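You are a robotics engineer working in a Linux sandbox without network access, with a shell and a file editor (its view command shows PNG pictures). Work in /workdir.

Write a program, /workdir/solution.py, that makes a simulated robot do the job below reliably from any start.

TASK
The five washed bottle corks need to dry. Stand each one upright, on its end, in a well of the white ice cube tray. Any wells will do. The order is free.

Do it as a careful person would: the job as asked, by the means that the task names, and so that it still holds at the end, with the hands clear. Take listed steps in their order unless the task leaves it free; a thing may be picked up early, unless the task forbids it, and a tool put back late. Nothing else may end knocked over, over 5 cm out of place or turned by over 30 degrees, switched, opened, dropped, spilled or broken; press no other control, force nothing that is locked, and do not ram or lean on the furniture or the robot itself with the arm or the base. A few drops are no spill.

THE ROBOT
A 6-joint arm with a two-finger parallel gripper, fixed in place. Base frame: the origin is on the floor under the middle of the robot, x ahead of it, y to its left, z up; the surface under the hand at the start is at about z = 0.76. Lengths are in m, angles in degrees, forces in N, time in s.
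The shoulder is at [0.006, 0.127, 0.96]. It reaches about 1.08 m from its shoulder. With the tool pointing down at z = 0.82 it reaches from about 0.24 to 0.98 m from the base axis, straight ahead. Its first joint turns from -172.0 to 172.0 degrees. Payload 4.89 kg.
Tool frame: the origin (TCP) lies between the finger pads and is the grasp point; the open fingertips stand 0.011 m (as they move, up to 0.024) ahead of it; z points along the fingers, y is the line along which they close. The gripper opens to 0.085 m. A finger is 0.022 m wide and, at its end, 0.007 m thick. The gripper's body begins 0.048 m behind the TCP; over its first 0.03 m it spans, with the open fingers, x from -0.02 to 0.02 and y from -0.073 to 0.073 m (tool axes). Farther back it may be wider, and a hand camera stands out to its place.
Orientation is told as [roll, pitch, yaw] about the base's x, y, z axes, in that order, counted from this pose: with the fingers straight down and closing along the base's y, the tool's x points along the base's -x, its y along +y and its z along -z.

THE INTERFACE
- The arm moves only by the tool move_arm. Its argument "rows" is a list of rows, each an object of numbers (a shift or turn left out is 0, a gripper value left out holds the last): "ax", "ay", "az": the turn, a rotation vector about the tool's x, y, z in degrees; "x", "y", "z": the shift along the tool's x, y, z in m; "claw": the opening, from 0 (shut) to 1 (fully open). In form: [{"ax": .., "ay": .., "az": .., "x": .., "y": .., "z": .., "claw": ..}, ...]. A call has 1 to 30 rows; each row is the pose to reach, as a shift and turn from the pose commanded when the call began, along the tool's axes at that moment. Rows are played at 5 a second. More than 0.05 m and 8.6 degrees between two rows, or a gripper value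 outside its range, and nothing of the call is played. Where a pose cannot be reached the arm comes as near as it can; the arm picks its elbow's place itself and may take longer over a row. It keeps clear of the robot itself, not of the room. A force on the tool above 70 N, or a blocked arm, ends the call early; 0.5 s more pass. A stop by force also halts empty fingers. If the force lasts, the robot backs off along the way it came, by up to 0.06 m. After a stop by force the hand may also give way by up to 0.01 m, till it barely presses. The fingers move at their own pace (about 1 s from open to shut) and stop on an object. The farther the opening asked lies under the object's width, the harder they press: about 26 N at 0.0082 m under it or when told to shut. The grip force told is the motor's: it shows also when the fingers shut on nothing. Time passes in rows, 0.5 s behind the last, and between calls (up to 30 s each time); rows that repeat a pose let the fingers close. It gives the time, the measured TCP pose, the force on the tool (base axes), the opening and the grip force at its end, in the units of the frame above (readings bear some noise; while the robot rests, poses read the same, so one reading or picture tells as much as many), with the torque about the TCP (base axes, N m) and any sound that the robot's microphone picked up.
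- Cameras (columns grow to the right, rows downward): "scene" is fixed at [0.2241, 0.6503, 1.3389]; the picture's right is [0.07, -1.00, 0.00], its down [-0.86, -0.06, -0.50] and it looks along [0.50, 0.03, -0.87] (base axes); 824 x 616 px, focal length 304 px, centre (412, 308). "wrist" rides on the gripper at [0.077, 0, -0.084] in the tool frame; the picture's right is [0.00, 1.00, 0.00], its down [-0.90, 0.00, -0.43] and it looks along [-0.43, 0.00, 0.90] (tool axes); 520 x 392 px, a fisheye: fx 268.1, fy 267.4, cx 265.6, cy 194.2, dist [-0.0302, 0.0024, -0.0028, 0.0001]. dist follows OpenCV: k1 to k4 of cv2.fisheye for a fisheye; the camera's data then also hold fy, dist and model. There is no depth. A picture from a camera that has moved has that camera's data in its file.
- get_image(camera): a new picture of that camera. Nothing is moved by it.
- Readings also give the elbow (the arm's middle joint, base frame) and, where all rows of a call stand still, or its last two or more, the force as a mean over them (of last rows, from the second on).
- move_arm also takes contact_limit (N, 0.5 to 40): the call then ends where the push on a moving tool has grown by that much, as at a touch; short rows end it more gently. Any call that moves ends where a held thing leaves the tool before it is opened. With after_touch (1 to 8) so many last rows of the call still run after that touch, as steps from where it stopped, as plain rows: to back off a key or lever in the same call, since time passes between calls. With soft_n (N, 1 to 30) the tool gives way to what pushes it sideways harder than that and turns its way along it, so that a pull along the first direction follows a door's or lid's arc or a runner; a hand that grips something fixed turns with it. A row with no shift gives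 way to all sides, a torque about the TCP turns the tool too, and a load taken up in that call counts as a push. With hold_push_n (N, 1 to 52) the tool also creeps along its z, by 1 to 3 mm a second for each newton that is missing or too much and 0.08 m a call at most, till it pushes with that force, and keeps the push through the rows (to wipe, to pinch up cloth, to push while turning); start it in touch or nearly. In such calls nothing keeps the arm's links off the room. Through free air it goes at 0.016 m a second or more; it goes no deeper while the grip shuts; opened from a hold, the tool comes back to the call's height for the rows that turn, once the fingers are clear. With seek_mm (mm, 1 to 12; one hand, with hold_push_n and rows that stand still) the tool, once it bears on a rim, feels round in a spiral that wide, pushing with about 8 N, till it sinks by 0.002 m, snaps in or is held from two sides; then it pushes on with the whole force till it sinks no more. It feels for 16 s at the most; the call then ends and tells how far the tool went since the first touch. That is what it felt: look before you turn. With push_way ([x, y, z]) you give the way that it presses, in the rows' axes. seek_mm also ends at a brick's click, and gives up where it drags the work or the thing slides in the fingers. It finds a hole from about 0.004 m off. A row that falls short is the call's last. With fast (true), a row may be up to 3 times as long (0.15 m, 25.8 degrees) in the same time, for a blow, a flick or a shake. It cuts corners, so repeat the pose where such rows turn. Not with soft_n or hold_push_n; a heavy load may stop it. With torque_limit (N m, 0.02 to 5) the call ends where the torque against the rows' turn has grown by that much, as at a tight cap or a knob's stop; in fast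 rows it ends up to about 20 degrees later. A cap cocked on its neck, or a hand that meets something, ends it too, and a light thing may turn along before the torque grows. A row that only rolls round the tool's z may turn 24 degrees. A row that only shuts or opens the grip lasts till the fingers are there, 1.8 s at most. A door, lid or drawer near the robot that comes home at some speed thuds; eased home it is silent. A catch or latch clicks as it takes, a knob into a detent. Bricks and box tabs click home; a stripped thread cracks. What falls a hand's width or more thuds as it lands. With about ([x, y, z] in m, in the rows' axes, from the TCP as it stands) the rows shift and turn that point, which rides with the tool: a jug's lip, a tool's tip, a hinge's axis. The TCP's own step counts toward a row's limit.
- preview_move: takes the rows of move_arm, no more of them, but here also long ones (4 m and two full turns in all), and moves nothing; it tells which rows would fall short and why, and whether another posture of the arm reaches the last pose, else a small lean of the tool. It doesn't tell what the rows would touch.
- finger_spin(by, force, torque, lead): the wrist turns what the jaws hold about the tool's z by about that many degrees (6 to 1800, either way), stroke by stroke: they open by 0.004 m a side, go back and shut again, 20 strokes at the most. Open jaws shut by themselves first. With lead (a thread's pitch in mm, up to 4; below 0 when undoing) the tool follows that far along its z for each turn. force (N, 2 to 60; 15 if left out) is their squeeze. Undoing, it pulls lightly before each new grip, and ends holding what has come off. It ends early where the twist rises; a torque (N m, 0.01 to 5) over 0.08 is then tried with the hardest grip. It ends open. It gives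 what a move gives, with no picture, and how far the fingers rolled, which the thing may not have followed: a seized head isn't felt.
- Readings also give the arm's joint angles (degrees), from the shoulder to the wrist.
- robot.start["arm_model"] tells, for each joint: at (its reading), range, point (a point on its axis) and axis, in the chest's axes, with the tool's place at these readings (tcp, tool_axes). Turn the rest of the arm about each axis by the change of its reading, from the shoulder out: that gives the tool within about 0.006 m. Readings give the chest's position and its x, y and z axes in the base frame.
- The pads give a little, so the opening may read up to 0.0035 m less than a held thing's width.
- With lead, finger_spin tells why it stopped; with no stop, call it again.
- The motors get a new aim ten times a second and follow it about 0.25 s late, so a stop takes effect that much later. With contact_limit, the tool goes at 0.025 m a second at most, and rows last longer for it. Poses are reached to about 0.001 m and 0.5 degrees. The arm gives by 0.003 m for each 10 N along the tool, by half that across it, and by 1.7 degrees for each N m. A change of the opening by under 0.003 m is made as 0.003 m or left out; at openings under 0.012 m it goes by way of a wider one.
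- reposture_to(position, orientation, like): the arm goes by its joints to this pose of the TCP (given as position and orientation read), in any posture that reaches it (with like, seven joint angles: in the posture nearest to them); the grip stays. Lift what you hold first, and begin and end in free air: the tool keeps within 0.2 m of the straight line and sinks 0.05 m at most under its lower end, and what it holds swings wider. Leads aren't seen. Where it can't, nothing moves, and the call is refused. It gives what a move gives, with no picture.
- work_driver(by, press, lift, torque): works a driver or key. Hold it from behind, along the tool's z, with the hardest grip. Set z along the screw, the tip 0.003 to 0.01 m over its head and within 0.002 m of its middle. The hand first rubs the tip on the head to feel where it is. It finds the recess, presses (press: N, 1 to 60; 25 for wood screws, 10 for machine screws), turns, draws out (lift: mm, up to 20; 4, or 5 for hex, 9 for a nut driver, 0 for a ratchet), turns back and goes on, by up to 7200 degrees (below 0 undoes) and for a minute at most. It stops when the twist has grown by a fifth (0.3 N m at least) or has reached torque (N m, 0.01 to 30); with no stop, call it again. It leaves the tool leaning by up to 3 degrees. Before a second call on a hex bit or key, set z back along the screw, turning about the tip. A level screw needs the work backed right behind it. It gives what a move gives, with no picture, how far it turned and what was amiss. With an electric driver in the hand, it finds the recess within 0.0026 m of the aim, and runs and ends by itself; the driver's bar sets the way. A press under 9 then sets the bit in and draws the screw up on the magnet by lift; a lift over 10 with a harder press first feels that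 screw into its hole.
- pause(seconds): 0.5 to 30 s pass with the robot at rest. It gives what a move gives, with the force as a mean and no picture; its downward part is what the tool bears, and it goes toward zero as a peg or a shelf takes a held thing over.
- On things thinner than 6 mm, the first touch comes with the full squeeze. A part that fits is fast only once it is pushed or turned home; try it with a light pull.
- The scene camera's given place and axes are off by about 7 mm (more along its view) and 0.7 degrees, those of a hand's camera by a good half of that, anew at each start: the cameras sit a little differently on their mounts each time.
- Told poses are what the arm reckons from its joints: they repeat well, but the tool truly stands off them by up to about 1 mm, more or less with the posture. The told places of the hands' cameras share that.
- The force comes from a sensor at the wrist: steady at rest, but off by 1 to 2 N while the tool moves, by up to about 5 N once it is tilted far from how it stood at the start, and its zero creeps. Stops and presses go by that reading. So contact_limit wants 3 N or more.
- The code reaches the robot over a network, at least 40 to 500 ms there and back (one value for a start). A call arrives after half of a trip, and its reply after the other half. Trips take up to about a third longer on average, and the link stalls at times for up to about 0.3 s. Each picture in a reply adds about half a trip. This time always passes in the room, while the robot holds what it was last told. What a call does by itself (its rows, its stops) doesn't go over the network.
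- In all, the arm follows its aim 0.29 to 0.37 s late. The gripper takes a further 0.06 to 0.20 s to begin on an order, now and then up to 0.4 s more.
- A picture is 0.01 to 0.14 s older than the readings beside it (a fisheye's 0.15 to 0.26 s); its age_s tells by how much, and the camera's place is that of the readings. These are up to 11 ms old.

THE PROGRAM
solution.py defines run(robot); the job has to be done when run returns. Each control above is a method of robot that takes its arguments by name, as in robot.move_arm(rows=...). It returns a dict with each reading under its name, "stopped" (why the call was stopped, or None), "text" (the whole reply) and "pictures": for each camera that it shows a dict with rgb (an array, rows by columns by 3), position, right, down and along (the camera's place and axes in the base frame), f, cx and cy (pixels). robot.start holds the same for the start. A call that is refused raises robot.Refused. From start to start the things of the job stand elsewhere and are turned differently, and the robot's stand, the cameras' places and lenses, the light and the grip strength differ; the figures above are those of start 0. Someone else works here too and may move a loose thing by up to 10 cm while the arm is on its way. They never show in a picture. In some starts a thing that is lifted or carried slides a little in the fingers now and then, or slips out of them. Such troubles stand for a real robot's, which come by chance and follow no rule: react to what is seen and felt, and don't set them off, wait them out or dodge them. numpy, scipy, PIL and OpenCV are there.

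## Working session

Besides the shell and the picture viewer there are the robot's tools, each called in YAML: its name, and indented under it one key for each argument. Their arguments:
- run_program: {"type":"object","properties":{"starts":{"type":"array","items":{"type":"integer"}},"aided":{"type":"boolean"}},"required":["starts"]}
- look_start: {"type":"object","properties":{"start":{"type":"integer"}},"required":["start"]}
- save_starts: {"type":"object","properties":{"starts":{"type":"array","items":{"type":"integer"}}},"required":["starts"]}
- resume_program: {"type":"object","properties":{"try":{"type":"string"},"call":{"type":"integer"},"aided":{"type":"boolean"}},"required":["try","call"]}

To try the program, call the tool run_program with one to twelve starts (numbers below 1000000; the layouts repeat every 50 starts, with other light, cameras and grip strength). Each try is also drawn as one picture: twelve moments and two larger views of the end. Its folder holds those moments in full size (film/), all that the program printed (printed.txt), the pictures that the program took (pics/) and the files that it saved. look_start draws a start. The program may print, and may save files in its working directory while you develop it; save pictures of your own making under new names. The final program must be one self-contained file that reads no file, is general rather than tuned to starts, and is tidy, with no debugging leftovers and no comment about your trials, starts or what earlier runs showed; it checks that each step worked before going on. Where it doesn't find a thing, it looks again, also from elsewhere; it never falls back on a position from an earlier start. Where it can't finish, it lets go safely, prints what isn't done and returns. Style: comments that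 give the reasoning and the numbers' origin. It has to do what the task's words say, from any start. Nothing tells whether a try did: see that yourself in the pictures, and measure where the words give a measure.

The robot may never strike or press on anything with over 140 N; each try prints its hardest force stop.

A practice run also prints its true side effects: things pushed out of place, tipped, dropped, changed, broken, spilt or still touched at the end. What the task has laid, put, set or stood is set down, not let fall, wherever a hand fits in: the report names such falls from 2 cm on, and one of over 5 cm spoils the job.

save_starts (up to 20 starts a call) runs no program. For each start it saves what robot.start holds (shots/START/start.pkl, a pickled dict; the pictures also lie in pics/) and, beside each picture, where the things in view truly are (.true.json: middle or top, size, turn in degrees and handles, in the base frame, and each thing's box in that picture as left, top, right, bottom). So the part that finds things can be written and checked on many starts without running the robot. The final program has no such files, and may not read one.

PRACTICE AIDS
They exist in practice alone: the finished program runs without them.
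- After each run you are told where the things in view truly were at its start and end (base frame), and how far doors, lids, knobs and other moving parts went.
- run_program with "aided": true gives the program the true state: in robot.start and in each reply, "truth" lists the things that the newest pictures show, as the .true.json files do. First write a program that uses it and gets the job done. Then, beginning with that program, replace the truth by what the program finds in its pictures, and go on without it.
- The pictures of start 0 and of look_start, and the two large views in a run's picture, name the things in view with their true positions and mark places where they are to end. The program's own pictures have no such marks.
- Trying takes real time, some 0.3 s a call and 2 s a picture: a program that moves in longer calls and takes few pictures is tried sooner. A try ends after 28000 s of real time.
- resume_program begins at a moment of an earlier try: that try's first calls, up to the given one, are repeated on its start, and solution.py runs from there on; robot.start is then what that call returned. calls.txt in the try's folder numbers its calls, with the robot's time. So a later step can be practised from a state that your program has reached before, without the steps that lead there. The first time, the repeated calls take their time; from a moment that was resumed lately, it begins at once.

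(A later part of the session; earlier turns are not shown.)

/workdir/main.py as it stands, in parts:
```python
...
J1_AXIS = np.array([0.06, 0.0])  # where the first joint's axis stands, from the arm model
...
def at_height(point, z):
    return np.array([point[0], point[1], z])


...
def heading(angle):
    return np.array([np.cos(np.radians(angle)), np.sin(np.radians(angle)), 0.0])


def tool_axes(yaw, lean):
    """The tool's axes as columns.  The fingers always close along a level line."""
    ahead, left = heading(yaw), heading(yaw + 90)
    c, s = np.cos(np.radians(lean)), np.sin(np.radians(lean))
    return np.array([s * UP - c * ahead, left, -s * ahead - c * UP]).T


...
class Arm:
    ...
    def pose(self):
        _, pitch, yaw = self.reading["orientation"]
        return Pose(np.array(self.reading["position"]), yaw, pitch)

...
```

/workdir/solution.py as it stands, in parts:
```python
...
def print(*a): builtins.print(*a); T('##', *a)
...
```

```bash
cd /workdir && sed -n 380,760p main.py
```

```text
def warmth_of_wells(view, tray):
    """How brown each well looks, and how brown an empty one may: most wells are always empty."""
    mouths = WELLS[:, None] + WELL_HALF * np.mgrid[-0.9:0.9:11j, -0.9:0.9:13j].reshape(2, -1).T
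    warmth = np.percentile(sample(view.warmth, view.project(tray.place(mouths, RIM))), 92, axis=1)
    return warmth, np.sort(warmth)[len(WELLS) // 2]


def warmth_of_cork(view, middle, axis):
    line = middle[..., None, :] + np.linspace(-0.4, 0.4, 7)[:, None] * CORK_H * axis[..., None, :]
    return np.sort(sample(view.warmth, view.project(line)))[..., -3]


def standing_in_well(views, tray, well):
    """The best match of an upright cork in the well; the well's floor leaves it 3 mm of play."""
    return refit(views, Cork(tray.place(WELLS[well], WELL_FLOOR + CORK_H / 2), UP, STANDING, 0), 0.002, tray=tray)


def anyhow_at_well(views, tray, well):
    """The best match of a cork that leans in the well or rests on the rim round it; None if there is none."""
    rng = np.random.default_rng(0)
    middles = tray.place(WELLS[well], RIM + 0.006) + rng.uniform(-1, 1, (100000, 3)) * [0.022, 0.022, 0.015]
    axes = unit(rng.normal(size=middles.shape) + UP)
    # A well's mouth has much the outline of a lying cork, but not its colour.
    brown = np.all([warmth_of_cork(view, middles, axes) > warmth_of_wells(view, tray)[1] + BROWNER for view in views], 0)
    middles, axes = middles[brown], axes[brown]
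    best = np.argsort(-sum(cork_score(view, middles, axes, tray) for view in views))[:20]
    corks = distinct([refit(views, Cork(middles[i], axes[i], ANYHOW, 0), 0.002, tray=tray) for i in best])
    return corks[0] if corks and corks[0].score > MATCH else None


# ---- The arm --------------------------------------------------------------------------------------
def azimuth(way):
    return np.degrees(np.arctan2(way[1], way[0]))


def bearing(point):
    return azimuth(point[:2] - J1_AXIS)


def heading(angle):
    return np.array([np.cos(np.radians(angle)), np.sin(np.radians(angle)), 0.0])


def tool_axes(yaw, lean):
    """The tool's axes as columns.  The fingers always close along a level line."""
    ahead, left = heading(yaw), heading(yaw + 90)
    c, s = np.cos(np.radians(lean)), np.sin(np.radians(lean))
    return np.array([s * UP - c * ahead, left, -s * ahead - c * UP]).T


def raised(pose, by):
    return pose._replace(point=pose.point + by * UP)


def wrist_of(pose):
    return pose.point - 0.242 * tool_axes(pose.yaw, pose.lean)[:, 2]


def posture(pose):
    """The span from shoulder to wrist, and the last joint's angle; the lengths are the arm model's."""
    axes = tool_axes(pose.yaw, pose.lean)
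    wrist = wrist_of(pose) - [*J1_AXIS, 0.96]
    first = np.arctan2(wrist[1], wrist[0]) - np.arcsin(min(1, 0.134 / np.hypot(wrist[0], wrist[1])))
    hinge = heading(np.degrees(first) + 90)
    link = unit(np.cross(axes[:, 2], hinge))
    span = np.linalg.norm(wrist - 0.134 * hinge - 0.1 * link)
    return span, np.degrees(np.arctan2(link @ axes[:, 1], -link @ axes[:, 0]))


def cramped(pose):
    """Within about 0.26 of the first axis, hand or wrist would meet the robot's own body."""
    return min(apart(pose.point, J1_AXIS), apart(wrist_of(pose), J1_AXIS)) < 0.29


def reachable(pose):
    """With some room left: the arm is straight at a span of 0.817, the last joint ends at 175."""
    span, roll = posture(pose)
    return span < 0.806 and abs(roll) < 168 and not cramped(pose)


def within_reach(pose):
    """The pose, moved out or in if it is too near the robot or too far from it."""
    outward = 0.001 * heading(bearing(pose.point))
    while cramped(pose):
        pose = pose._replace(point=pose.point + outward)
    while posture(pose)[0] > 0.81 and apart(pose.point, J1_AXIS) > 0.4:
        pose = pose._replace(point=pose.point - outward)
    return pose


def look_pose(spot, yaw, height):
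    """The fingers point at the spot from that height; at a far one they lean out."""
    lean = -np.clip(130 * (apart(spot, J1_AXIS) - 0.8), 0, 35) * np.cos(np.radians(yaw - bearing(spot)))
    along = tool_axes(yaw, lean)[:, 2]
    pose = within_reach(Pose(spot + along * (height - spot[2]) / along[2], yaw, lean))
    roll = posture(pose)[1]
    return pose._replace(yaw=yaw + roll - np.clip(roll, -165, 165))


class Arm:
    def __init__(self, robot):
        self.robot, self.reading = robot, robot.start
        self.opening = WIDE  # as last ordered

    @property
    def axes(self):
        return Rotation.from_euler("xyz", self.reading["orientation"], degrees=True).as_matrix() @ np.diag([-1, 1, -1])

    @property
    def pose(self):
        _, pitch, yaw = self.reading["orientation"]
        return Pose(np.array(self.reading["position"]), yaw, pitch)

    @property
    def holding(self):
        return self.opening == 0 and self.reading["gripper_width"] > CORK_R

    def _path(self, goal, step):
        """Poses along the straight way to the goal, easing in and out."""
        start = self.pose
        # Of the two ways round, turn the one that keeps the last joint within its range.
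        turn = wrap(goal.yaw - start.yaw)
        allowed = wrap(bearing(goal.point) - bearing(start.point)) - posture(goal)[1] + posture(start)[1]
        turn += 360 * round((allowed - turn) / 360)
        line = np.linspace([*start.point, start.yaw, start.lean], [*goal.point, start.yaw + turn, goal.lean], 61)
        line[:, :3] = [within_reach(Pose(q[:3], *q[3:])).point for q in line]
        change = np.diff(line, axis=0)
        rows = np.maximum(np.linalg.norm(change[:, :3], axis=1) / step, np.linalg.norm(change[:, 3:], axis=1) / 8)
        rows = np.r_[0, np.cumsum(rows + 1e-9)]
        # Easing peaks at 1.5 times the mean pace.  Two more rows let the arm settle for a sharp picture.
        t = np.r_[np.linspace(0, 1, int(1.5 * rows[-1]) + 2)[1:], 1, 1]
        path = np.array([np.interp(t * t * (3 - 2 * t) * rows[-1], rows, column) for column in line.T]).T
        return [(q[:3], tool_axes(*q[3:])) for q in path]

    def move(self, goal, step=0.04, feel=False):
        """Go straight to the goal.  With feel, creep, stop at a touch and tell whether there was one."""
        path = self._path(goal, 0.004 if feel else step)
        options = {"contact_limit": 3} if feel else {}
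        point, axes, held = self.pose.point, self.axes, self.holding
        while path:
            part, path = path[:30], path[30:]
            steps = [np.r_[axes.T @ (p - point), Rotation.from_matrix(axes.T @ a).as_rotvec(degrees=True)] for p, a in part]
            rows = [dict(zip(("x", "y", "z", "ax", "ay", "az"), s.tolist()), claw=self.opening / WIDE) for s in steps]
            self.reading = self.robot.move_arm(rows=rows, **options)
            point, axes = part[-1]
            if held and not self.holding:
                raise Setback("the cork slipped out of the fingers")
            if self.reading["stopped"]:
                if feel:
                    return True
                raise Setback(f"the arm was stopped: {self.reading['stopped']}")
            if not path and np.linalg.norm(self.pose.point - point) > 0.008:
                raise Setback("the arm fell short of its goal")
        return False

    def travel(self, goal, opening):
        """Go up, across and down.  Tableware is lower than 0.88; below that the fingertips feel their way."""
        height = max(self.pose.point[2], goal.point[2], 0.925)
        if apart(self.pose.point, goal.point) < 0.05 and abs(wrap(goal.yaw - self.pose.yaw)) < 20:
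            height = 0
        if self.pose.point[2] < height - 0.01:
            self.move(raised(self.pose, height - self.pose.point[2]))
        self.opening = opening
        if goal.point[2] < height - 0.01:
            self.move(raised(goal, height - goal.point[2]))
        if self.move(goal, feel=goal.point[2] < 0.89):
            raise Setback("the hand touched something on its way down")

    def grip(self, opening):
        self.opening = opening
        self.reading = self.robot.move_arm(rows=[{"claw": opening / WIDE}] * 2)


# ---- Choosing grips and wells ---------------------------------------------------------------------
Grip = namedtuple("Grip", "hold yaw tilt")  # tilt: of the cork, towards the yaw
Place = namedtuple("Place", "cost foot yaw well")  # well is None for a place on the table


class Hold(namedtuple("Hold", "offset lean lying", defaults=[None])):
    """A cork's middle in the tool frame, and the hand's lean for putting it down.

    The cork then stands, unless lying tells the angle from the hand's yaw to its axis."""

    @property
    def width(self):
        return CORK_H if self.lying in (90, 270) else 2 * CORK_R

    def resting(self, foot, yaw):
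        """The held cork, put down on that spot."""
        if self.lying is None:
            return Cork(foot + CORK_H / 2 * UP, UP, STANDING, 1)
        return Cork(foot + CORK_R * UP, heading(yaw + self.lying), LYING, 1)


def hold_for(lean, tilt, depth):
    """The hold from a grip with that lean, reaching that far below the top of a cork with that tilt."""
    # A leaning finger gets most pad onto a standing cork with its lower corner on the cork's axis.
    standing = np.cos(np.radians(tilt))
    shift = np.clip(lean / 40, -1, 1) * standing
    depth -= FINGER_HALF * abs(np.sin(np.radians(lean))) * (1 - abs(shift)) * standing
    axis = UP @ tool_axes(0, lean - tilt)
    return Hold(np.array([-FINGER_HALF * shift, 0, FINGER_TIP]) - (CORK_H / 2 - depth) * axis, lean - tilt)


def pose_for(hold, middle, yaw, tilt=0):
    """The hand's pose that has the held cork's middle there."""
    return Pose(middle - tool_axes(yaw, hold.lean + tilt) @ hold.offset, yaw, hold.lean + tilt)


def resting_pose(hold, foot, yaw):
    return pose_for(hold, hold.resting(foot, yaw).middle, yaw)


def standing_grips(cork):
    """Yields (cost, hold, tilt, yaws) of the grips from which the cork can be stood on its end.

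    A shallow grip is a last resort, for where the tray is in the way."""
    if abs(cork.axis[2]) > np.cos(np.radians(8)):
        for lean in (0, 15, 25, 35, 45):  # leaning gains reach
            for cost, depth in ((0, GRIP_DEPTH), (2, 0.006)):
                yield cost, hold_for(lean, 0, depth), 0, range(0, 360, 10)
        return
    # A fallen cork is turned up by the hand, which can lean from -40 to 50 and stay off the table.
    yaw, tilt = azimuth(cork.axis), np.degrees(np.arccos(cork.axis[2]))
    for (yaw, tilt), lean in product(((yaw, tilt), (yaw + 180, -tilt)), range(-40, 51, 10)):
        if -41 < lean - tilt < 51:
            for depth in (0.016, 0.013, 0.010, 0.008, 0.006):
                yield 0.02 / depth, hold_for(lean, tilt, depth), tilt, [yaw]


def lying_hold(lying, lean, shift=0):
    """A hold on a lying cork, with the fingers' lowest corners 2.5 mm above what it lies on."""
    tip = np.array([shift, 0, 0.0025 + FINGER_HALF * abs(np.sin(np.radians(lean))) - CORK_R])
    return Hold([0, 0, FINGER_TIP] - tip @ tool_axes(0, lean), lean, lying)


def lying_grips(cork):
    """The grips, by the flanks or by the ends, that serve to lay a lying cork elsewhere."""
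    for lying, lean, shift in product((0, 90, 180, 270), (0, -20, 20, -40, 45), (0, -0.007, 0.007)):
        yield 100 * abs(shift), lying_hold(lying, lean, shift), 0, [azimuth(cork.axis) - lying]


def tipping_grips():
    """The grips that serve to lay a standing cork down, with its axis then pointing to what was its foot."""
    yield 0, lying_hold(0, -40), 90, range(0, 360, 10)
    yield 0, lying_hold(180, 50), -90, range(0, 360, 10)


def block(x, y, z):
    """Points through a box, a centimetre apart at most."""
    sides = [np.linspace(low, high, int((high - low) / 0.01) + 2) for low, high in (x, y, z)]
    return np.stack(np.meshgrid(*sides), -1).reshape(-1, 3)


FINGER = block((-FINGER_HALF, FINGER_HALF), (0, FINGER_THICK), (-0.014, FINGER_TIP))
BODY = np.vstack([block((-0.02, 0.02), (-0.06, 0.06), (-0.05, -0.02)),  # with the fingers' links
                  block((-0.04, 0.04), (-0.04, 0.04), (-0.10, -0.09)),
                  block((0.06, 0.095), (-0.015, 0.015), (-0.10, -0.07))])  # the camera


def clearance(pose, opening, tray, corks):
    """The least room between the hand and the table, the tray and these corks."""
    finger = FINGER + [0, opening / 2, 0]
    points = pose.point + np.vstack([finger, finger * [1, -1, 1], BODY]) @ tool_axes(pose.yaw, pose.lean).T
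    if points[:, 2].min() < TABLE + 0.001:
        return 0
    points = points[points[:, 2] < TABLE + 0.08]
    room = [np.linalg.norm(np.maximum(abs(tray.local(points[points[:, 2] < RIM + 0.001])) - TRAY_HALF, 0), axis=1)]
    for cork in corks:
        away = points - cork.middle
        along = np.clip(away @ cork.axis, -CORK_H / 2, CORK_H / 2)
        room.append(np.linalg.norm(away - np.outer(along, cork.axis), axis=1) - CORK_R)
    return np.concatenate(room).min(initial=1)


def strain(pose, opening, tray, corks):
    """The cost of working in a pose: for little room and for leaning; infinite where it can't be done."""
    if not (reachable(pose) and reachable(raised(pose, 0.05))):
        return np.inf
    room = clearance(pose, opening, tray, corks)
    if room < 0.002:
        return np.inf
    # A leaning wrist comes low, so it should be on the robot's side, where the way is known to be free.
    astray = max(0, abs(wrap(pose.yaw + 180 * (pose.lean > 0) - bearing(pose.point))) - 50)
    return 4 * max(0, 1 - room / 0.008) ** 2 + abs(pose.lean) / 15 * (1 + astray / 60)


def strain_to_stand(cork, tray, corks):
    """The cost of the easiest grip from which the cork can be stood up."""
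    return min(cost + strain(pose_for(hold, cork.middle, yaw, tilt), hold.width + APPROACH, tray, corks)
               for cost, hold, tilt, yaws in standing_grips(cork) for yaw in yaws)


def passed_over(start, end, corks):
    """How many of the corks the straight way from start to end leads over."""
    way = np.linspace(start, end, 60)
    return sum(apart(way, cork.middle).min() < 0.028 for cork in corks)


# ---- The job --------------------------------------------------------------------------------------
class Job:
    def __init__(self, robot):
        self.robot, self.arm = robot, Arm(robot)
        self.mount = np.zeros(6)
        self.tray = None
        self.filled = set()  # wells with an upright cork
        self.barred = set()  # wells that something else is in, or over
        self.others = []  # loose corks seen so far, besides the one being handled
        self.leads = []  # spots where a cork is thought to be
        self.vacated = []  # spots of table that a cork was taken from
        self.hold = None
        self.portrait = None  # of the cork taken last
        self.upset = False  # whether that cork has fallen over and may be upside down
        self.unsure = False  # whether the tray needs a look
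        self.setbacks = 0

    # -- Looking
    def picture(self, camera="wrist"):
        picture = self.robot.get_image(camera=camera)["pictures"][camera]
        return View(picture, self.mount) if camera == "wrist" else View(picture)

    def look(self, spot, yaw, height=LOOK_HEIGHT):
        self.arm.travel(look_pose(spot, yaw, height), WIDE)
        return self.picture()

    @property
    def variation(self):
        """A turn that differs after each setback, so that glare or a hidden side doesn't recur."""
        return wrap(37 * self.setbacks, 60)

    def sweep(self, centre):
        """Spots that cover the arm's reach round a centre, the nearest first."""
        spots = [at_height(J1_AXIS + r * heading(bearing(centre) + a)[:2], TABLE + CORK_H / 2)
                 for r in (0.36, 0.56, 0.76, 0.96) for a in np.degrees(np.arange(-4, 5) * 0.28 / r) if abs(a) < 75]
        return sorted((s for s in spots if apart(s, centre) < 0.75), key=lambda s: apart(s, centre))

    # -- The tray
    def find_tray(self):
        """Look from above where the scene camera has the tray, then all over, and calibrate on it."""
        _, guess = search_tray(self.picture("scene"), (0.3, 0), 0.8, 0.004)
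        for spot in [guess.middle] + self.sweep(self.arm.pose.point):
            score, tray = search_tray(self.look(spot, bearing(spot) + self.variation), spot, 0.25, 0.003)
            if score > 0.22 and self.calibrate(tray):
                return
        raise Setback("the tray was not found")

    def calibrate(self, guess):
        """Views from four sides agree on the tray's place only with the camera's true mount."""
        views, found = [], []
        for turn, height in ((90, 0.95), (0, 0.9), (-90, 0.9), (-160, 0.92)):
            view = self.look(guess.middle, bearing(guess.middle) + turn + self.variation / 2, height)
            matches = []
            for ahead in (-0.012, 0, 0.012):  # an error along the view scales the pattern
                view.remount(np.array([0, 0, ahead, 0, 0, 0]))
                matches.append((*search_tray(view, guess.middle, 0.06, 0.002), view.mount))
            _, tray, mount = max(matches, key=lambda match: match[0])
            view.remount(mount)
            found.append(lock_tray(view, tray, LOOSE_MOUNT))
            views.append(view)
            if tray_score(view, found[-1]) < TRAY_MATCH:
                return False
        # In glare a single view may be out by a well, so the views decide on that together.
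        choices = [[tray.in_step_with(choice) for tray in found] for choice in found]
        found = max(choices, key=lambda trays: sum(map(tray_score, views, trays)))
        found = [lock_tray(view, tray, LOOSE_MOUNT) for view, tray in zip(views, found)]
        alone = list(map(tray_score, views, found))
        edges = [rim_edges(view, tray, 2.5) for view, tray in zip(views, found)]
        views[0].remount(np.zeros(6))
        tray = adjust(views, edges, found[0], LOOSE_MOUNT)
        if any(tray_score(view, tray) < 0.85 * score or apart(tray.middle, own.middle) > 0.02
               for view, own, score in zip(views, found, alone)):
            raise Setback("the views of the tray disagree")
        self.tray, self.mount = tray, views[0].mount
        return True

    def track_tray(self, view):
        """Update the tray's place, also if it has been moved; whether it was seen."""
        _, found = search_tray(view, self.tray.middle, 0.13, 0.003)
        found = found._replace(turn=self.tray.turn + wrap(found.turn - self.tray.turn, np.pi))
        stayed, moved = (lock_tray(view, tray, KNOWN_MOUNT) for tray in (self.tray, found))
        # With an end hidden, the pattern matches about as well a well further on: don't jump for that.
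```

```bash
cd /workdir && sed -n 760,1200p main.py
```

```text
        # With an end hidden, the pattern matches about as well a well further on: don't jump for that.
        tray = moved if tray_score(view, moved) > tray_score(view, stayed) + 0.08 else stayed
        if tray_score(view, tray) < TRAY_MATCH:
            return False
        self.tray = tray
        return True

    def check_tray(self):
        """See which wells hold an upright cork.  Gives the views, and any corks in or on the tray that aren't."""
        for _ in range(3):
            before = self.tray
            across = bearing(before.middle) + wrap(np.degrees(before.turn) + 90 - bearing(before.middle), 180)
            views = [self.look(before.middle + 0.02 * heading(yaw), yaw, 0.93) for yaw in (across - 25, across + 25)]
            if not self.track_tray(views[1]):
                self.find_tray()
            elif apart(before.middle, self.tray.middle) < 0.02 and tray_score(views[0], self.tray) > TRAY_MATCH:
                break
        else:
            raise Setback("the tray was not seen well")
        warm = np.any([warmth > usual + BROWNER for warmth, usual in (warmth_of_wells(v, self.tray) for v in views)], 0)
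        self.others = [cork for cork in self.others if cork.freedom is not ANYHOW]
        filled, amiss = {}, []
        for well in np.flatnonzero(warm):
            upright = standing_in_well(views, self.tray, well)
            other = None if upright.score > MATCH + 0.15 else anyhow_at_well(views, self.tray, well)
            # With three more ways to fit, another pose has to match clearly better to be believed.
            if other and other.score > upright.score + 0.15 and np.linalg.norm(top_of(other) - top_of(upright)) > 0.008:
                amiss.append(other)
            elif upright.score > MATCH - 0.15 or well in self.filled:
                filled[well] = upright
        amiss = [cork for cork in distinct(amiss) if all(apart(cork.middle, c.middle) > 0.02 for c in filled.values())]
        self.filled, self.barred, self.unsure = set(filled), set(np.flatnonzero(warm)), bool(amiss)
        return views, amiss

    @property
    def in_the_way(self):
        """The corks known to be about, besides the one being handled."""
        middles = [self.tray.place(WELLS[well], WELL_FLOOR + CORK_H / 2) for well in self.filled]
        return self.others + [Cork(middle, UP, STANDING, 1) for middle in middles]

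    # -- Finding corks
    def inspect(self, spot):
        """Two views of a spot, and the corks on which both agree; what is higher or lower shifts between them."""
        views = [self.look(spot, bearing(spot) + turn + self.variation) for turn in (-30, 30)]
        if views[1].shows(self.tray.middle):
            self.track_tray(views[1])
        seen = distinct(search_corks(views[1], self.tray, STANDING))
        seen += [cork for view in views for cork in search_corks(view, self.tray, LYING)]
        corks = [refit(views, cork, 0.002, count=60) for cork in seen]
        corks = distinct([cork for cork in corks if cork.score > (MATCH if cork.freedom is STANDING else MATCH + 0.08)])
        # A good match in the newer view alone is out of the other's sight, or has just been moved there.
        doubtful = [cork for cork in seen if cork.freedom is STANDING and cork.score > MATCH + 0.1]
        self.leads = [lead for lead in self.leads if apart(lead, spot) > 0.08]
        self.others = distinct(corks + [other for other in self.others if apart(other.middle, spot) > 0.12])
        return views, corks, doubtful

    def find_cork(self):
        """The next cork on the table, with its views; None if none is to be found."""
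        def scene_hints():
            return [cork.middle for cork in search_corks(self.picture("scene"), self.tray, STANDING)[:6]]

        sources, queue, visited = [scene_hints, lambda: self.sweep(self.tray.middle)], [], []
        while self.leads or queue or sources:
            if not self.leads and not queue:
                queue = sources.pop(0)()
                continue
            spot = (self.leads or queue).pop(0)
            if sum(apart(spot, old) < 0.04 for old in visited) >= 2 or apart(spot, J1_AXIS) < 0.26:
                continue
            visited.append(spot)
            views, corks, doubtful = self.inspect(spot)
            corks.sort(key=lambda cork: apart(cork.middle, spot))
            for cork in corks + doubtful:
                if all(apart(cork.middle, lead) > 0.03 for lead in self.leads):
                    self.leads.append(cork.middle)
            # Only a cork in the middle of the views has all its surroundings in sight.
            if corks and apart(corks[0].middle, spot) < 0.07:
                return corks[0], views
        return None

    def attend_to(self, cork):
        """Make it the cork that is being handled, and the first to be looked for after a setback."""
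        self.others = [other for other in self.others if apart(other.middle, cork.middle) > 0.02]
        if cork.freedom is not ANYHOW:
            self.leads = [cork.middle] + [lead for lead in self.leads if apart(lead, cork.middle) > 0.02]

    # -- Planning
    def best_place(self, hold, spots):
        """The cheapest way to put a held cork on one of the spots of table or, given none, in a free well."""
        corks, start = self.in_the_way, self.arm.pose.point
        options = []
        for well in self.free_wells() if spots is None else []:
            foot = self.tray.place(WELLS[well], WELL_FLOOR)
            cost = 0.3 * sum(apart(foot, cork.middle) < 0.05 for cork in corks) + passed_over(start, foot, corks)
            # Fingers that close along the tray centre the cork the way in which a well is narrowest.
            options += [Place(cost + abs(wrap(skew, 180)) / 90, foot, np.degrees(self.tray.turn) + 90 + skew, well)
                        for skew in range(0, 360, 15)]
        for spot in spots or []:
            cost = 3 * apart(spot, start) + passed_over(start, spot, corks)
            options += [Place(cost, at_height(spot, TABLE), yaw, None) for yaw in range(0, 360, 20)]
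        best = Place(np.inf, None, 0, None)
        for place in sorted(options, key=lambda place: place.cost):
            if place.cost >= best.cost:
                break
            pose = resting_pose(hold, place.foot, place.yaw)
            cost = place.cost + strain(pose, hold.width + RELEASE, self.tray, corks) + abs(posture(pose)[1]) / 1000
            if hold.lying is not None and cost < best.cost:
                cost += strain_to_stand(hold.resting(place.foot, place.yaw), self.tray, corks)
            if cost < best.cost:
                best = place._replace(cost=cost)
        return best

    def bare_spots(self, near):
        """Free spots near a point and within easy reach.  Between places where the job's things stood is table."""
        known = self.vacated + self.leads + [near, self.tray.middle]
        spots = [a + share * (b - a) for a, b, share in product(known, known, (0, 0.25, 0.5))]
        taken, kept = [cork.middle for cork in self.others], []
        for spot in sorted(spots, key=lambda spot: apart(spot, near) + 3 * max(0, apart(spot, J1_AXIS) - 0.85)):
            if not self.tray.covers(spot, 0.045) and all(apart(spot, other) > 0.06 for other in taken + kept):
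                kept.append(spot)
        return kept[:6]

    def free_wells(self):
        """The nearest to the robot first."""
        wells = set(range(len(WELLS))) - self.filled - self.barred
        return sorted(wells, key=lambda well: apart(self.tray.place(WELLS[well], RIM), J1_AXIS))

    def best_grip(self, cork, grips, spots):
        """Of the grips, the easiest both to take and to set down; None if none will do."""
        corks = self.in_the_way
        rng = np.random.default_rng(self.setbacks)
        best_cost, best = np.inf, None
        for cost, hold, tilt, yaws in grips:
            poses = [pose_for(hold, cork.middle, yaw, tilt) for yaw in yaws]
            costs = cost + np.array([strain(pose, hold.width + APPROACH, self.tray, corks) for pose in poses])
            if costs.min() >= best_cost:
                continue
            place = self.best_place(hold, spots)
            if place.cost == np.inf:
                continue
            # Turning little on the way keeps the carry short; after setbacks, other sides get a chance.
            roll = posture(resting_pose(hold, place.foot, place.yaw))[1]
            costs += [place.cost + abs(posture(pose)[1] - roll) / 360 for pose in poses]
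            costs += 0.2 * min(self.setbacks, 3) * rng.random(len(poses))
            if costs.min() < best_cost:
                best_cost, best = costs.min(), Grip(hold, yaws[costs.argmin()], tilt)
        return best

    # -- Handling
    def pick(self, cork, views, grip):
        hold, yaw, tilt = grip
        tray = self.tray if cork.freedom is ANYHOW else None
        # Two looks on the way down sharpen the aim, and show whether the cork is still there.
        looks = []
        for height in (0.07, 0.025):
            self.arm.travel(raised(pose_for(hold, cork.middle, yaw, tilt), height), hold.width + APPROACH)
            views = views + [self.picture()]
            cork = refit(views[-3:], cork, 0.002, swing=0.05, tray=tray)
            if cork_score(views[-1], cork.middle, cork.axis, tray) < MATCH - 0.1:
                raise Setback("a cork is not where it was")
            looks.append((self.arm.pose, views[-1]))
        if cork.freedom is STANDING and not self.upset:
            self.portrait = Portrait(cork, looks)
        pose = pose_for(hold, cork.middle, yaw, tilt)
        if self.arm.move(pose, feel=True) and self.arm.pose.point[2] > pose.point[2] + 0.002:
            raise Setback("the fingers touched something beside a cork")
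        self.arm.grip(0)
        # The pads give by up to 3.5 mm.
        if not -0.0045 < self.arm.reading["gripper_width"] - hold.width < 0.003:
            self.arm.grip(hold.width + APPROACH)
            raise Setback("the fingers did not close on a cork")
        self.hold = hold
        if cork.freedom is not ANYHOW:
            self.vacated.append(cork.middle)
        lifted = hold.resting(at_height(cork.middle, CARRY), yaw).middle
        self.arm.move(pose_for(hold, lifted, yaw, tilt), step=0.02)
        self.leads = [lead for lead in self.leads if apart(lead, cork.middle) > 0.02]

    def see_hold(self, view):
        """Update how the cork sits in the fingers, in case it has slid or swung."""
        point, axes = self.arm.pose.point, self.arm.axes
        frame = np.array([np.cross(axes[:, 1], UP), axes[:, 1], UP])
        expected = point + axes @ self.hold.offset

        def score(x):
            # One view hardly tells a shift along its line of sight; a cork slides down more than sideways.
            axis = np.sin(x[..., 3:]) * frame[0] + np.cos(x[..., 3:]) * UP
            return cork_score(view, expected + x[..., :3] @ frame, axis) - 25 * abs(x[..., 0]) - 0.5 * abs(x[..., 3])

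        x = climb(score, np.zeros(4), [0.004, 0.001, 0.008, 0.2], count=1500)
        if score(x) > max(0.4, score(x * [0, 1, 0, 0]) + 0.1):
            self.hold = Hold(self.hold.offset + (x[0] * frame[0] + x[2] * UP) @ axes, self.hold.lean - np.degrees(x[3]))

    def lower(self, foot, yaw):
        """Lower the held cork until it touches; whether it then rests at the foot's height."""
        touched = self.arm.move(resting_pose(self.hold, foot - 0.015 * UP, yaw), feel=True)
        # It may have slid a little since the last look; a rim would stop it 28 mm early.
        return touched and self.arm.pose.point[2] < resting_pose(self.hold, foot, yaw).point[2] + 0.01

    def let_go(self):
        if self.arm.opening == 0:
            self.arm.grip(max(self.arm.reading["gripper_width"], 2 * CORK_R) + RELEASE)
        self.arm.move(raised(self.arm.pose, 0.07), step=0.02)

    def deliver(self, spots):
        """Put the held cork down on one of the spots or, given none, in a well.  Gives it as it should then be."""
        place = None
        for _ in range(6):
            place = place or self.best_place(self.hold, spots)
            if place.cost == np.inf:
                break
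            _, foot, yaw, well = place
            self.arm.move(resting_pose(self.hold, at_height(foot, CARRY), yaw))
            view, lean = self.picture(), self.hold.lean
            if self.hold.lying is None:
                self.see_hold(view)
            if well is not None:
                if not self.track_tray(view):
                    break
                foot = self.tray.place(WELLS[well], WELL_FLOOR)
            if apart(foot, place.foot) > 0.006 or abs(self.hold.lean - lean) > 5:
                place = None
                continue
            above = resting_pose(self.hold, at_height(foot, CARRY), yaw)
            self.arm.move(above)
            if self.lower(foot, yaw):
                self.let_go()
                return self.verify(self.hold.resting(foot, yaw), well)
            self.arm.move(above, step=0.02)
            if well is None:
                spots = [spot for spot in spots if apart(spot, foot) > 0.01]
            else:
                self.barred.add(well)
            place = None
        raise Setback("no place would take the cork")

    def verify(self, cork, well):
        """Note where the cork has been put.  One on the table is looked at when it is taken again."""
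        if well is None:
            self.leads.insert(0, cork.middle)
        else:
            self.filled.add(well)
            self.unsure |= standing_in_well([self.picture()], self.tray, well).score < MATCH + 0.05
        return cork

    # -- Fallen corks
    def replace(self, cork, views, choices):
        """Put a cork on the table by the first (grips, spots) that will do.  Gives it as it then is, with views."""
        for grips, spots in choices:
            grip = self.best_grip(cork, grips, spots)
            if grip:
                break
        else:
            raise Setback("the hand cannot get at a cork")
        self.pick(cork, views, grip)
        cork = self.deliver(spots)
        views, _, _ = self.inspect(cork.middle)
        self.attend_to(cork)
        cork = refit(views, cork, 0.004)
        if cork.score < MATCH - 0.05:
            raise Setback("a cork did not stay where it was put")
        return cork, views

    def stand_at(self, cork, views, spot):
        """Stand a cork on the spot, or as near as may be, with the end up that its axis points to."""
        for _ in range(4):
            standing = cork.freedom is STANDING
            if standing and apart(cork.middle, spot) < 0.01:
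                break
            near = self.bare_spots(spot if standing else cork.middle)
            choices = [(standing_grips(cork), [spot]), (standing_grips(cork), near)]
            if lies(cork):
                # The wrist comes down on the side of the top, so that should not point away from the robot.
                awkward = strain_to_stand(cork, self.tray, self.in_the_way) > 9
                choices.insert(0 if awkward else 2, (lying_grips(cork), near))
            cork, views = self.replace(cork, views, choices)
        return cork, views

    def unlikeness(self, cork):
        """How much a standing cork's top differs from the portrait, seen as it was then."""
        changes = []
        for pose, earlier in self.portrait.looks:
            self.arm.travel(pose._replace(point=pose.point + cork.middle - self.portrait.cork.middle), 2 * CORK_R + APPROACH)
            pairs = ((earlier, self.portrait.cork), (self.picture(), cork))
            changes.append(change_of_top(*((view, refit([view], seen, 0.002)) for view, seen in pairs)))
        return abs(np.mean(changes))

    def restore(self, cork, views):
        """Stand a fallen cork the same way up as before.

        Its ends differ only in shade, by a few percent, so it goes back into the light of its portrait.
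        If it is unlike that, it is turned over, and back again should that be worse."""
        spot, seen = self.portrait.cork.middle, []
        while True:
            cork, views = self.stand_at(cork, views, spot)
            if len(seen) == 2 or apart(cork.middle, spot) > 0.01:
                return cork, views
            seen.append(self.unlikeness(cork))
            if seen[-1] < (seen[0] if len(seen) == 2 else ALIKE):
                return cork, views
            cork, views = self.replace(cork, views, [(tipping_grips(), self.bare_spots(spot))])

    # -- The course of the job
    def back_off(self):
        """After a setback: stand a held cork back on the table, open and rise."""
        if self.arm.opening == 0:
            self.leads.insert(0, at_height(self.arm.pose.point + FINGER_TIP * self.arm.axes[:, 2], TABLE + CORK_H / 2))
            self.unsure |= self.tray.covers(self.leads[0], 0.1)
        if self.arm.holding:
            place = self.best_place(self.hold, self.bare_spots(self.leads[0]))
            foot, yaw = (place.foot, place.yaw) if place.cost < np.inf else (at_height(self.leads[0], TABLE), self.arm.pose.yaw)
            self.leads[0], self.unsure = foot + CORK_H / 2 * UP, True
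            self.arm.move(resting_pose(self.hold, at_height(foot, CARRY), yaw))
            self.lower(foot, yaw)
        self.let_go()

    def step(self):
        """Deal with one cork; False once there is nothing left that can be done."""
        if self.tray is None:
            self.find_tray()
        found, checked = None, self.unsure or len(self.filled) >= CORKS
        if checked:
            views, amiss = self.check_tray()
            if len(self.filled) >= CORKS:
                return False
            found = amiss and (amiss[0], views)
            self.others += amiss
        found = found or self.find_cork()
        if not found:
            self.unsure = True
            return not checked
        cork, views = found
        self.attend_to(cork)
        if lies(cork):
            cork = min(cork, end_for_end(cork), key=lambda way: strain_to_stand(way, self.tray, self.in_the_way))
            self.upset = True
        elif cork.axis[2] < 0:
            cork = end_for_end(cork)
        # Either end is better than none: after many setbacks, a cork is just stood up.
        if self.upset and self.portrait and self.setbacks < 8:
            cork, views = self.restore(cork, views)
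        self.upset = False
        grip = self.best_grip(cork, standing_grips(cork), None)
        if grip:
            self.pick(cork, views, grip)
            self.deliver(None)
        else:
            self.stand_at(cork, views, self.bare_spots(cork.middle)[0])
        return True

    def run(self):
        tidy = True
        for _ in range(40):
            try:
                if not tidy:
                    self.back_off()
                    tidy = True
                if self.setbacks > 12 or not self.step():
                    break
            except (Setback, self.robot.Refused) as setback:
                print(f"Setback: {setback}.")
                self.setbacks += 1
                tidy = False
        if len(self.filled) >= CORKS:
            print("All five corks stand upright in wells of the tray.")
        else:
            print(f"Not done: only {len(self.filled)} of the {CORKS} corks stand in wells of the tray.")


def run(robot):
    Job(robot).run()
```

```bash
cd /workdir && cat devtail.py hook_lay.py hook_ends.py tr.sh runpics.py; ls; ls runs 2>/dev/null | tail
```

```text
# ======== development harness ========
import builtins, traceback, time as _time
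_f = open('trace.txt', 'w')
def T(*a): builtins.print(*a, file=_f, flush=True)
def print(*a): builtins.print(*a); T('##', *a)
def _s(x):
    if isinstance(x, View): return 'V%d' % x.picture.get('n', -1)
    if isinstance(x, Cork): return 'C(%s t%.0f %s %.2f)' % (_s(x.middle), np.degrees(np.arccos(min(1, abs(x.axis[2])))), 'SLA'[int(x.freedom.sum() > 2) + int(x.freedom.sum() > 3)], x.score)
    if isinstance(x, np.ndarray): return '[' + ' '.join('%.4f' % v for v in x.ravel()[:6]) + ']'
    if isinstance(x, (list, tuple, set)): return '(' + ', '.join(_s(v) for v in x) + ')'
    if isinstance(x, float): return '%.3f' % x
    return str(x)
def _wrap(owner, name, args=True, extra=None):
    fn = owner[name] if isinstance(owner, dict) else getattr(owner, name)
    def g(*a, **k):
        t0 = _time.process_time(); r = fn(*a, **k)
        T(name, _s([x for x in a if not isinstance(x, (Job, Tray)) and not hasattr(x, 'send')][:1 if name in ('best_grip', 'replace') else 2]) if args else '', '->', _s(r), extra(*a) if extra else '', '%.1fs' % (_time.process_time() - t0))
        return r
    if isinstance(owner, dict): owner[name] = g
    else: setattr(owner, name, g)
for _n in ('inspect', 'best_grip', 'lower', 'verify', 'unlikeness', 'replace'): _wrap(Job, _n)
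_wrap(Job, 'calibrate', extra=lambda j, t: (_s(j.tray), _s(j.mount)))
_wrap(Job, 'track_tray', extra=lambda j, v: (_s(j.tray), '%.2f' % tray_score(v, j.tray)))
_wrap(Job, 'see_hold', extra=lambda j, v: _s(j.hold))
_wrap(Job, 'check_tray', extra=lambda j: j.filled)
_siw = standing_in_well
def standing_in_well(views, tray, well):
    r = _siw(views, tray, well); w = [a[well] - b for a, b in (warmth_of_wells(v, tray) for v in views)]
    T('  well', well, _s(views), _s(r), np.round(w, 2), np.round([cork_score(v, r.middle, UP, tray) for v in views], 2))
    return r
_wrap(globals(), 'anyhow_at_well'); _wrap(globals(), 'change_of_top')
_rf = refit
def refit(views, cork, reach, **k):
    r = _rf(views, cork, reach, **k)
    if k.get('swing') == 0.05: T('  close', _s(views), _s(r), '%.2f' % cork_score(views[-1], r.middle, r.axis, k.get('tray')))
    return r
class _Proxy:
    def __init__(s, robot): s.r = robot; s.start = robot.start; s.Refused = robot.Refused; s.n = 0; s.known = ''; s.job = None; s.calls = 0
    def truth(s, r):
        if 'truth' in r:
            t = ' '.join('%s%s/%s' % (k['name'][0], k['centre'], k['tilt'] if k['name'] == 'cork' else k.get('yaw', 0)) for k in r['truth']).replace(', ', ' ')
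            if t != s.known: T('    TRUE', t)
            s.known = t
    def get_image(s, camera):
        r = s.r.get_image(camera=camera); s.n += 1; s.calls += 1; r['pictures'][camera]['n'] = s.n; T('  pic', s.n, camera); s.truth(r); return r
    def move_arm(s, **k):
        r = s.r.move_arm(**k); s.calls += 1
        T('  mv#%d' % s.calls, len(k['rows']), 't%.0f' % r['time'], r['position'], r['orientation'], 'j6', r['joint angles'][-1], 'w', r['gripper_width'], 'F', r['ft_force'] if 'contact_limit' in k else '', r['stopped'] or '',
          [l for l in r['text'].split('\n') if 'short' in l or 'sound' in l or 'heard' in l] or '')
        return r
HOOKS = []
def run(robot):
    p = _Proxy(robot); j = p.job = Job(p)
    for h in HOOKS: h(p, j)
    try: j.run()
    except Exception: print(traceback.format_exc())

def lay_all(p, j):
    """Practice only: lay every cork on its side before the job begins."""
    a = j.arm; rng = np.random.default_rng(int(1e4 * abs(p.start['position'][0])))
    def corks(): return [k for k in a.reading['truth'] if k['name'] == 'cork']
    K = [np.array(k['centre']) for k in corks()]
    tr = [k for k in p.start['truth'] if 'tray' in k['name']][0]
    tray = Tray(*tr['centre'][:2], np.radians(tr['yaw']))
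    for i, k in enumerate(K):
        others = [Cork(q, UP, STANDING, 1) for q in K if q is not k]
        for _ in range(600):
            yaw = rng.uniform(0, 360); l0 = rng.choice([0, -20, 20, 45, -35]); h = hold_for(l0, 0, .012); tilt = rng.choice([-45, 45])
            if -41 < l0 + tilt < 51 and all(strain(q, .04, tray, others) < 12 for q in (pose_for(h, k, yaw), pose_for(h, k + .004 * UP, yaw, tilt))): break
        else: continue
        try:
            a.travel(raised(pose_for(h, k, yaw), .1), .04)
            for _ in range(2):
                k = min((np.array(q['centre']) for q in corks()), key=lambda q: apart(q, k)); a.move(raised(pose_for(h, k, yaw), .05))
            a.move(pose_for(h, k, yaw), step=.01); a.grip(0)
            a.move(pose_for(h, k + .005 * UP, yaw)); a.move(pose_for(h, k + .004 * UP, yaw, tilt))
        except Setback as e: T('lay', e)
        a.grip(.04); j.leads.append(k); j.vacated.append(k)
        try: a.move(raised(a.pose, .1))
        except Setback as e: T('lay', e)
    T('laid', corks())
HOOKS.append(lay_all)

def ends_test(p, j):
    """Practice only: portray each cork, then show the same end, the other end and the same end again."""
    j.find_tray()
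    for i in range(4):
        try:
            cork, views = j.find_cork(); j.attend_to(cork); j.upset = False
            grip = j.best_grip(cork, standing_grips(cork), None)
            j.pick(cork, views, grip); j.upset = True; spot = j.portrait.cork.middle
            cork = j.deliver([spot]); views = j.inspect(spot)[0]; j.attend_to(cork); cork = refit(views, cork, .004)
            T('ENDS same', j.unlikeness(cork))
            for name in ('other', 'same')[:2 - i % 2]:
                cork, views = j.replace(cork, views, [(tipping_grips(), j.bare_spots(spot))])
                cork, views = j.stand_at(cork, views, spot)
                T('ENDS', name, j.unlikeness(cork))
            j.upset = False
            j.pick(cork, views, j.best_grip(cork, standing_grips(cork), None)); j.deliver(None)
        except Setback as e:
            T('## ends', e); j.back_off()
            try: j.step()
            except Setback as e: T('## ends2', e); j.back_off()
HOOKS.append(ends_test)
#!/bin/bash
grep -v -e TRUE -e '  pic' -e ' mv#' runs/$1/trace.txt | cut -c1-${2:-260} | sed 's/0\.\([0-9]\{3\}\)[0-9]/.\1/g'
import glob, json, re, numpy as np
from PIL import Image
def pics(run):
    """picture number (as in the trace) -> picture dict"""
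    out={}
    fs=[f for f in sorted(glob.glob(f'runs/{run}/pics/*.png')) if '/000_' not in f]
    fs.sort(key=lambda f:int(f.split('/')[-1].split('_')[0]))
    for n,f in enumerate(fs,1):
        d=json.load(open(f[:-4]+'.json')); d['rgb']=np.array(Image.open(f).convert('RGB')); out[n]=d
    return out
def truths(run):
    out={};n=0;cur=None
    for l in open(f'runs/{run}/trace.txt'):
        if l.startswith('  pic'): n=int(l.split()[1]); out[n]=cur
        if 'TRUE' in l:
            cur=[(a,np.array(b.split(),float),float(c)) for a,b,c in re.findall(r'(\w)\[([^\]]*)\]/([-\d.]+)',l)]; out[n]=cur
    return out
def mount(run):
    for l in open(f'runs/{run}/trace.txt'):
        if l.startswith('calibrate') and 'True' in l: return np.array(re.findall(r"'\[(.*?)\]'",l)[0].split(),float)
if __name__=='__main__':
    import sys; from mont import mont
    P=pics(sys.argv[1]); mont([P[int(n)]['rgb'] for n in sys.argv[2:]],3,'my/a.png')
aided.py
data.py
devtail.py
exp1.py
exp2.py
geo0.py
hook_ends.py
hook_lay.py
main.py
mont.py
my
p1.py
pics
runpics.py
runs
shots
solution.py
start0
t1.py
t2.py
t3.py
t4.py
tr.sh
trace.txt
u1.py
u2.py
u3.py
u4.py
u5.py
u6.py
u7.py
u8.py
u9.py
v1.py
v10.py
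v2.py
v3.py
v4.py
v5.py
v6.py
v7.py
v8.py
v9.py
vis.py
015_start0
015_start25
016_start29
016_start34
016_start36
016_start39
017_start10
017_start25
017_start29
017_start36
```

```bash
cd /workdir && grep -n -m6 -B3 "robot's body" runs/017_start29/trace.txt | cut -c1-420 | head -40; cat exp2.py | head -50
```

```text
967-  pic 190 wrist
968-    TRUE c[0.453 0.61 0.784]/0 i[0.419 0.586 0.776]/4.0 c[0.351 0.558 0.784]/180 c[0.523 0.616 0.784]/0 c[0.312 0.602 0.784]/0 c[0.383 0.604 0.784]/180
969-inspect ([0.2482 0.3069 0.7800]) -> ((V189, V190), (), (C([0.2101 0.2180 0.7800] t0 S 0.67)))  3.2s
970:  mv#616 14 t1632 [0.2419, 0.2892, 0.9901] [0.1, 0.1, 48.9] j6 -14.3 w 0.0848 F   ["out of reach, approached as far as the arm can: row 5 (row 5: the arm would meet the robot's body; short by 0.008 m and 7.0 degrees)"]
971-## Setback: the arm fell short of its goal.
972:  mv#617 8 t1633 [0.2419, 0.2893, 0.9901] [0.0, 0.1, 49.0] j6 -14.3 w 0.0848 F   ["out of reach, approached as far as the arm can: row 1 (row 1: the arm would meet the robot's body; short by 0.005 m and 0.0 degrees)"]
973-## Setback: the arm fell short of its goal.
974:  mv#618 8 t1634 [0.2421, 0.2891, 0.9911] [0.0, 0.1, 49.0] j6 -14.3 w 0.0848 F   ["out of reach, approached as far as the arm can: row 1 (row 1: the arm would meet the robot's body; short by 0.005 m and 0.0 degrees)"]
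975-## Setback: the arm fell short of its goal.
976:  mv#619 8 t1635 [0.2421, 0.2891, 0.9911] [0.0, 0.1, 49.0] j6 -14.3 w 0.0848 F   ["out of reach, approached as far as the arm can: row 1 (row 1: the arm would meet the robot's body; short by 0.005 m and 0.0 degrees)"]
977-## Setback: the arm fell short of its goal.
978:  mv#620 8 t1636 [0.2421, 0.2891, 0.9911] [0.0, 0.1, 49.0] j6 -14.3 w 0.0848 F   ["out of reach, approached as far as the arm can: row 1 (row 1: the arm would meet the robot's body; short by 0.005 m and 0.0 degrees)"]
979-## Setback: the arm fell short of its goal.
980:  mv#621 8 t1637 [0.2421, 0.2891, 0.9911] [0.0, 0.1, 49.0] j6 -14.3 w 0.0848 F   ["out of reach, approached as far as the arm can: row 1 (row 1: the arm would meet the robot's body; short by 0.005 m and 0.0 degrees)"]

def run(robot):
    a = Arm(robot)
    def corks(): return [k for k in a.reading['truth'] if k['name'] == 'cork']
    K = [np.array(k['centre']) for k in robot.start['truth'] if k['name'] == 'cork']
    tr = np.array([k for k in robot.start['truth'] if 'tray' in k['name']][0]['centre'])
    k = max([k for k in K if apart(k, J1_AXIS) < .8], key=lambda k: min([apart(k, q) for q in K if q is not k] + [apart(k, tr) - .12]))
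    CAM = np.array([.077, 0, -.084])
    def now(): return min(corks(), key=lambda q: apart(np.array(q['centre']), k))
    def cam(at, yaw, lean, back, up):
        p = Pose(at + back * heading(yaw) * -1 + up * UP - tool_axes(yaw, lean) @ CAM, yaw, lean)
        a.travel(raised(p, .08), WIDE); a.move(p, step=.01); robot.get_image(camera='wrist')
    yaw = bearing(k)
    def shots():
        print(now())
        cam(k, yaw, -25, .022, .05); cam(k, yaw, -36, .04, .022); cam(k, yaw, -10, .015, .08)
    for _ in range(2):
        a.travel(raised(pose_for(hold_for(0, 0, .012), k, yaw), .05), .04); k = np.array(now()['centre'])
    shots()
    # flip: tip over by 90 degrees, regrip from the other side, stand up
    h = hold_for(50, 0, .02)._replace(offset=np.array([0, 0, .024]))
    a.travel(raised(pose_for(h, k, yaw), .05), .04); a.move(pose_for(h, k, yaw), step=.01); a.grip(0)
    up = k + .01 * UP; a.move(pose_for(h, up, yaw)); a.move(pose_for(h, up, yaw, -90)); low = at_height(k, TABLE + .0115)
    a.move(pose_for(h, low, yaw, -90), step=.005); a.grip(.04); a.move(raised(a.pose, .05))
    a.move(raised(pose_for(h, low, yaw), .05)); a.move(pose_for(h, low, yaw), step=.01); a.grip(0)
    a.move(pose_for(h, up, yaw)); a.move(pose_for(h, up, yaw, -90)); a.move(pose_for(h, k - .002 * UP, yaw, -90), feel=True); a.grip(.04); a.move(raised(a.pose, .06))
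    k = np.array(now()['centre'])
    shots()
```

```bash
cd /workdir && cat > exp3.py <<'EOF'

def run(robot):
    import re
    a = Arm(robot)
    p0, A0 = a.pose.point, a.axes
    first = True
    for z in (0.82, 0.93, 0.99, 1.06):
        for b in (-70, -35, 0, 30, 60, 90):
            line = []
            for off in (-60, 0, 60, 150):
                rows = []
                rs = [0.55] + list(np.arange(0.44, 0.235, -0.01))
                for r in rs:
                    p = at_height(J1_AXIS + r * heading(b)[:2], z)
                    s = np.r_[A0.T @ (p - p0), Rotation.from_matrix(A0.T @ tool_axes(b + off, 0)).as_rotvec(degrees=True)]
                    rows.append(dict(zip(("x", "y", "z", "ax", "ay", "az"), s.tolist())))
                try:
                    t = robot.preview_move(rows=rows)["text"]
                except robot.Refused as e:
                    t = 'REF ' + str(e)
                if first: print(t); first = False
                m = re.search(r"rows? (\d+)", t)
                line.append('%5.2f%s' % (rs[int(m.group(1)) - 1], 'b' if 'body' in t else '?') if m else '   ok ')
            print(z, '%4d' % b, *line)
EOF
cat main.py exp3.py > solution.py
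```

```text
(no output)
```

run_program:
  starts: [29]

```text
start 29: the program ran to its end; ended at 19 s after 96 calls; force stops 0; side effects: none; picture: runs/018_start29/film.png
truly, at the start (base frame, m): cork middle [0.761, 0.446, 0.78], turned -116.0 degrees; ice cube tray middle [0.419, 0.586, 0.776], turned 4.0 degrees; cork middle [0.668, 0.446, 0.78], turned 114.0 degrees; cork middle [0.68, 0.581, 0.78], turned 47.0 degrees; cork middle [0.271, 0.372, 0.78], turned 98.0 degrees; cork middle [0.473, 0.412, 0.78], turned 163.0 degrees
truly, at the end (base frame, m): cork middle [0.761, 0.446, 0.78], turned -116.0 degrees; ice cube tray middle [0.419, 0.586, 0.776], turned 4.0 degrees; cork middle [0.668, 0.446, 0.78], turned 114.0 degrees; cork middle [0.68, 0.581, 0.78], turned 47.0 degrees; cork middle [0.271, 0.372, 0.78], turned 98.0 degrees; cork middle [0.473, 0.412, 0.78], turned 163.0 degrees
would fall short: row 22 (row 22: the arm would meet the robot's body; short by 0.013 m and 0.0 degrees; no clear posture reaches the last pose from here; it does with the tool turned by [10.0, 11.0, 0.0] degrees about the base axes)
0.82  -70  0.24b  0.24b  0.24b  0.29?
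0.82  -35  0.24b  0.24b  0.24b  0.29?
0.82    0  0.24b  0.24b  0.24b  0.29?
0.82   30  0.24b  0.24b  0.24b  0.29?
0.82   60  0.24b  0.24b  0.24b  0.55?
0.82   90  0.25b  0.25b  0.25b  0.55?
0.93  -70    ok     ok     ok   0.29?
0.93  -35    ok     ok     ok   0.29?
0.93    0    ok     ok     ok   0.29?
0.93   30    ok     ok     ok   0.29?
0.93   60  0.31b  0.31b  0.31b  0.55?
0.93   90  0.34b  0.34b  0.34b  0.55?
0.99  -70    ok     ok     ok   0.29?
0.99  -35    ok     ok     ok   0.29?
0.99    0    ok     ok     ok   0.29?
0.99   30    ok     ok     ok   0.29?
0.99   60  0.34b  0.34b  0.34b  0.55?
0.99   90  0.36b  0.36b  0.36b  0.55?
1.06  -70    ok     ok     ok   0.29?
1.06  -35    ok     ok     ok   0.29?
1.06    0    ok     ok     ok   0.29?
1.06   30    ok     ok     ok   0.29?
1.06   60  0.36b  0.36b  0.36b  0.55?
1.06   90  0.39b  0.39b  0.39b  0.55?
```

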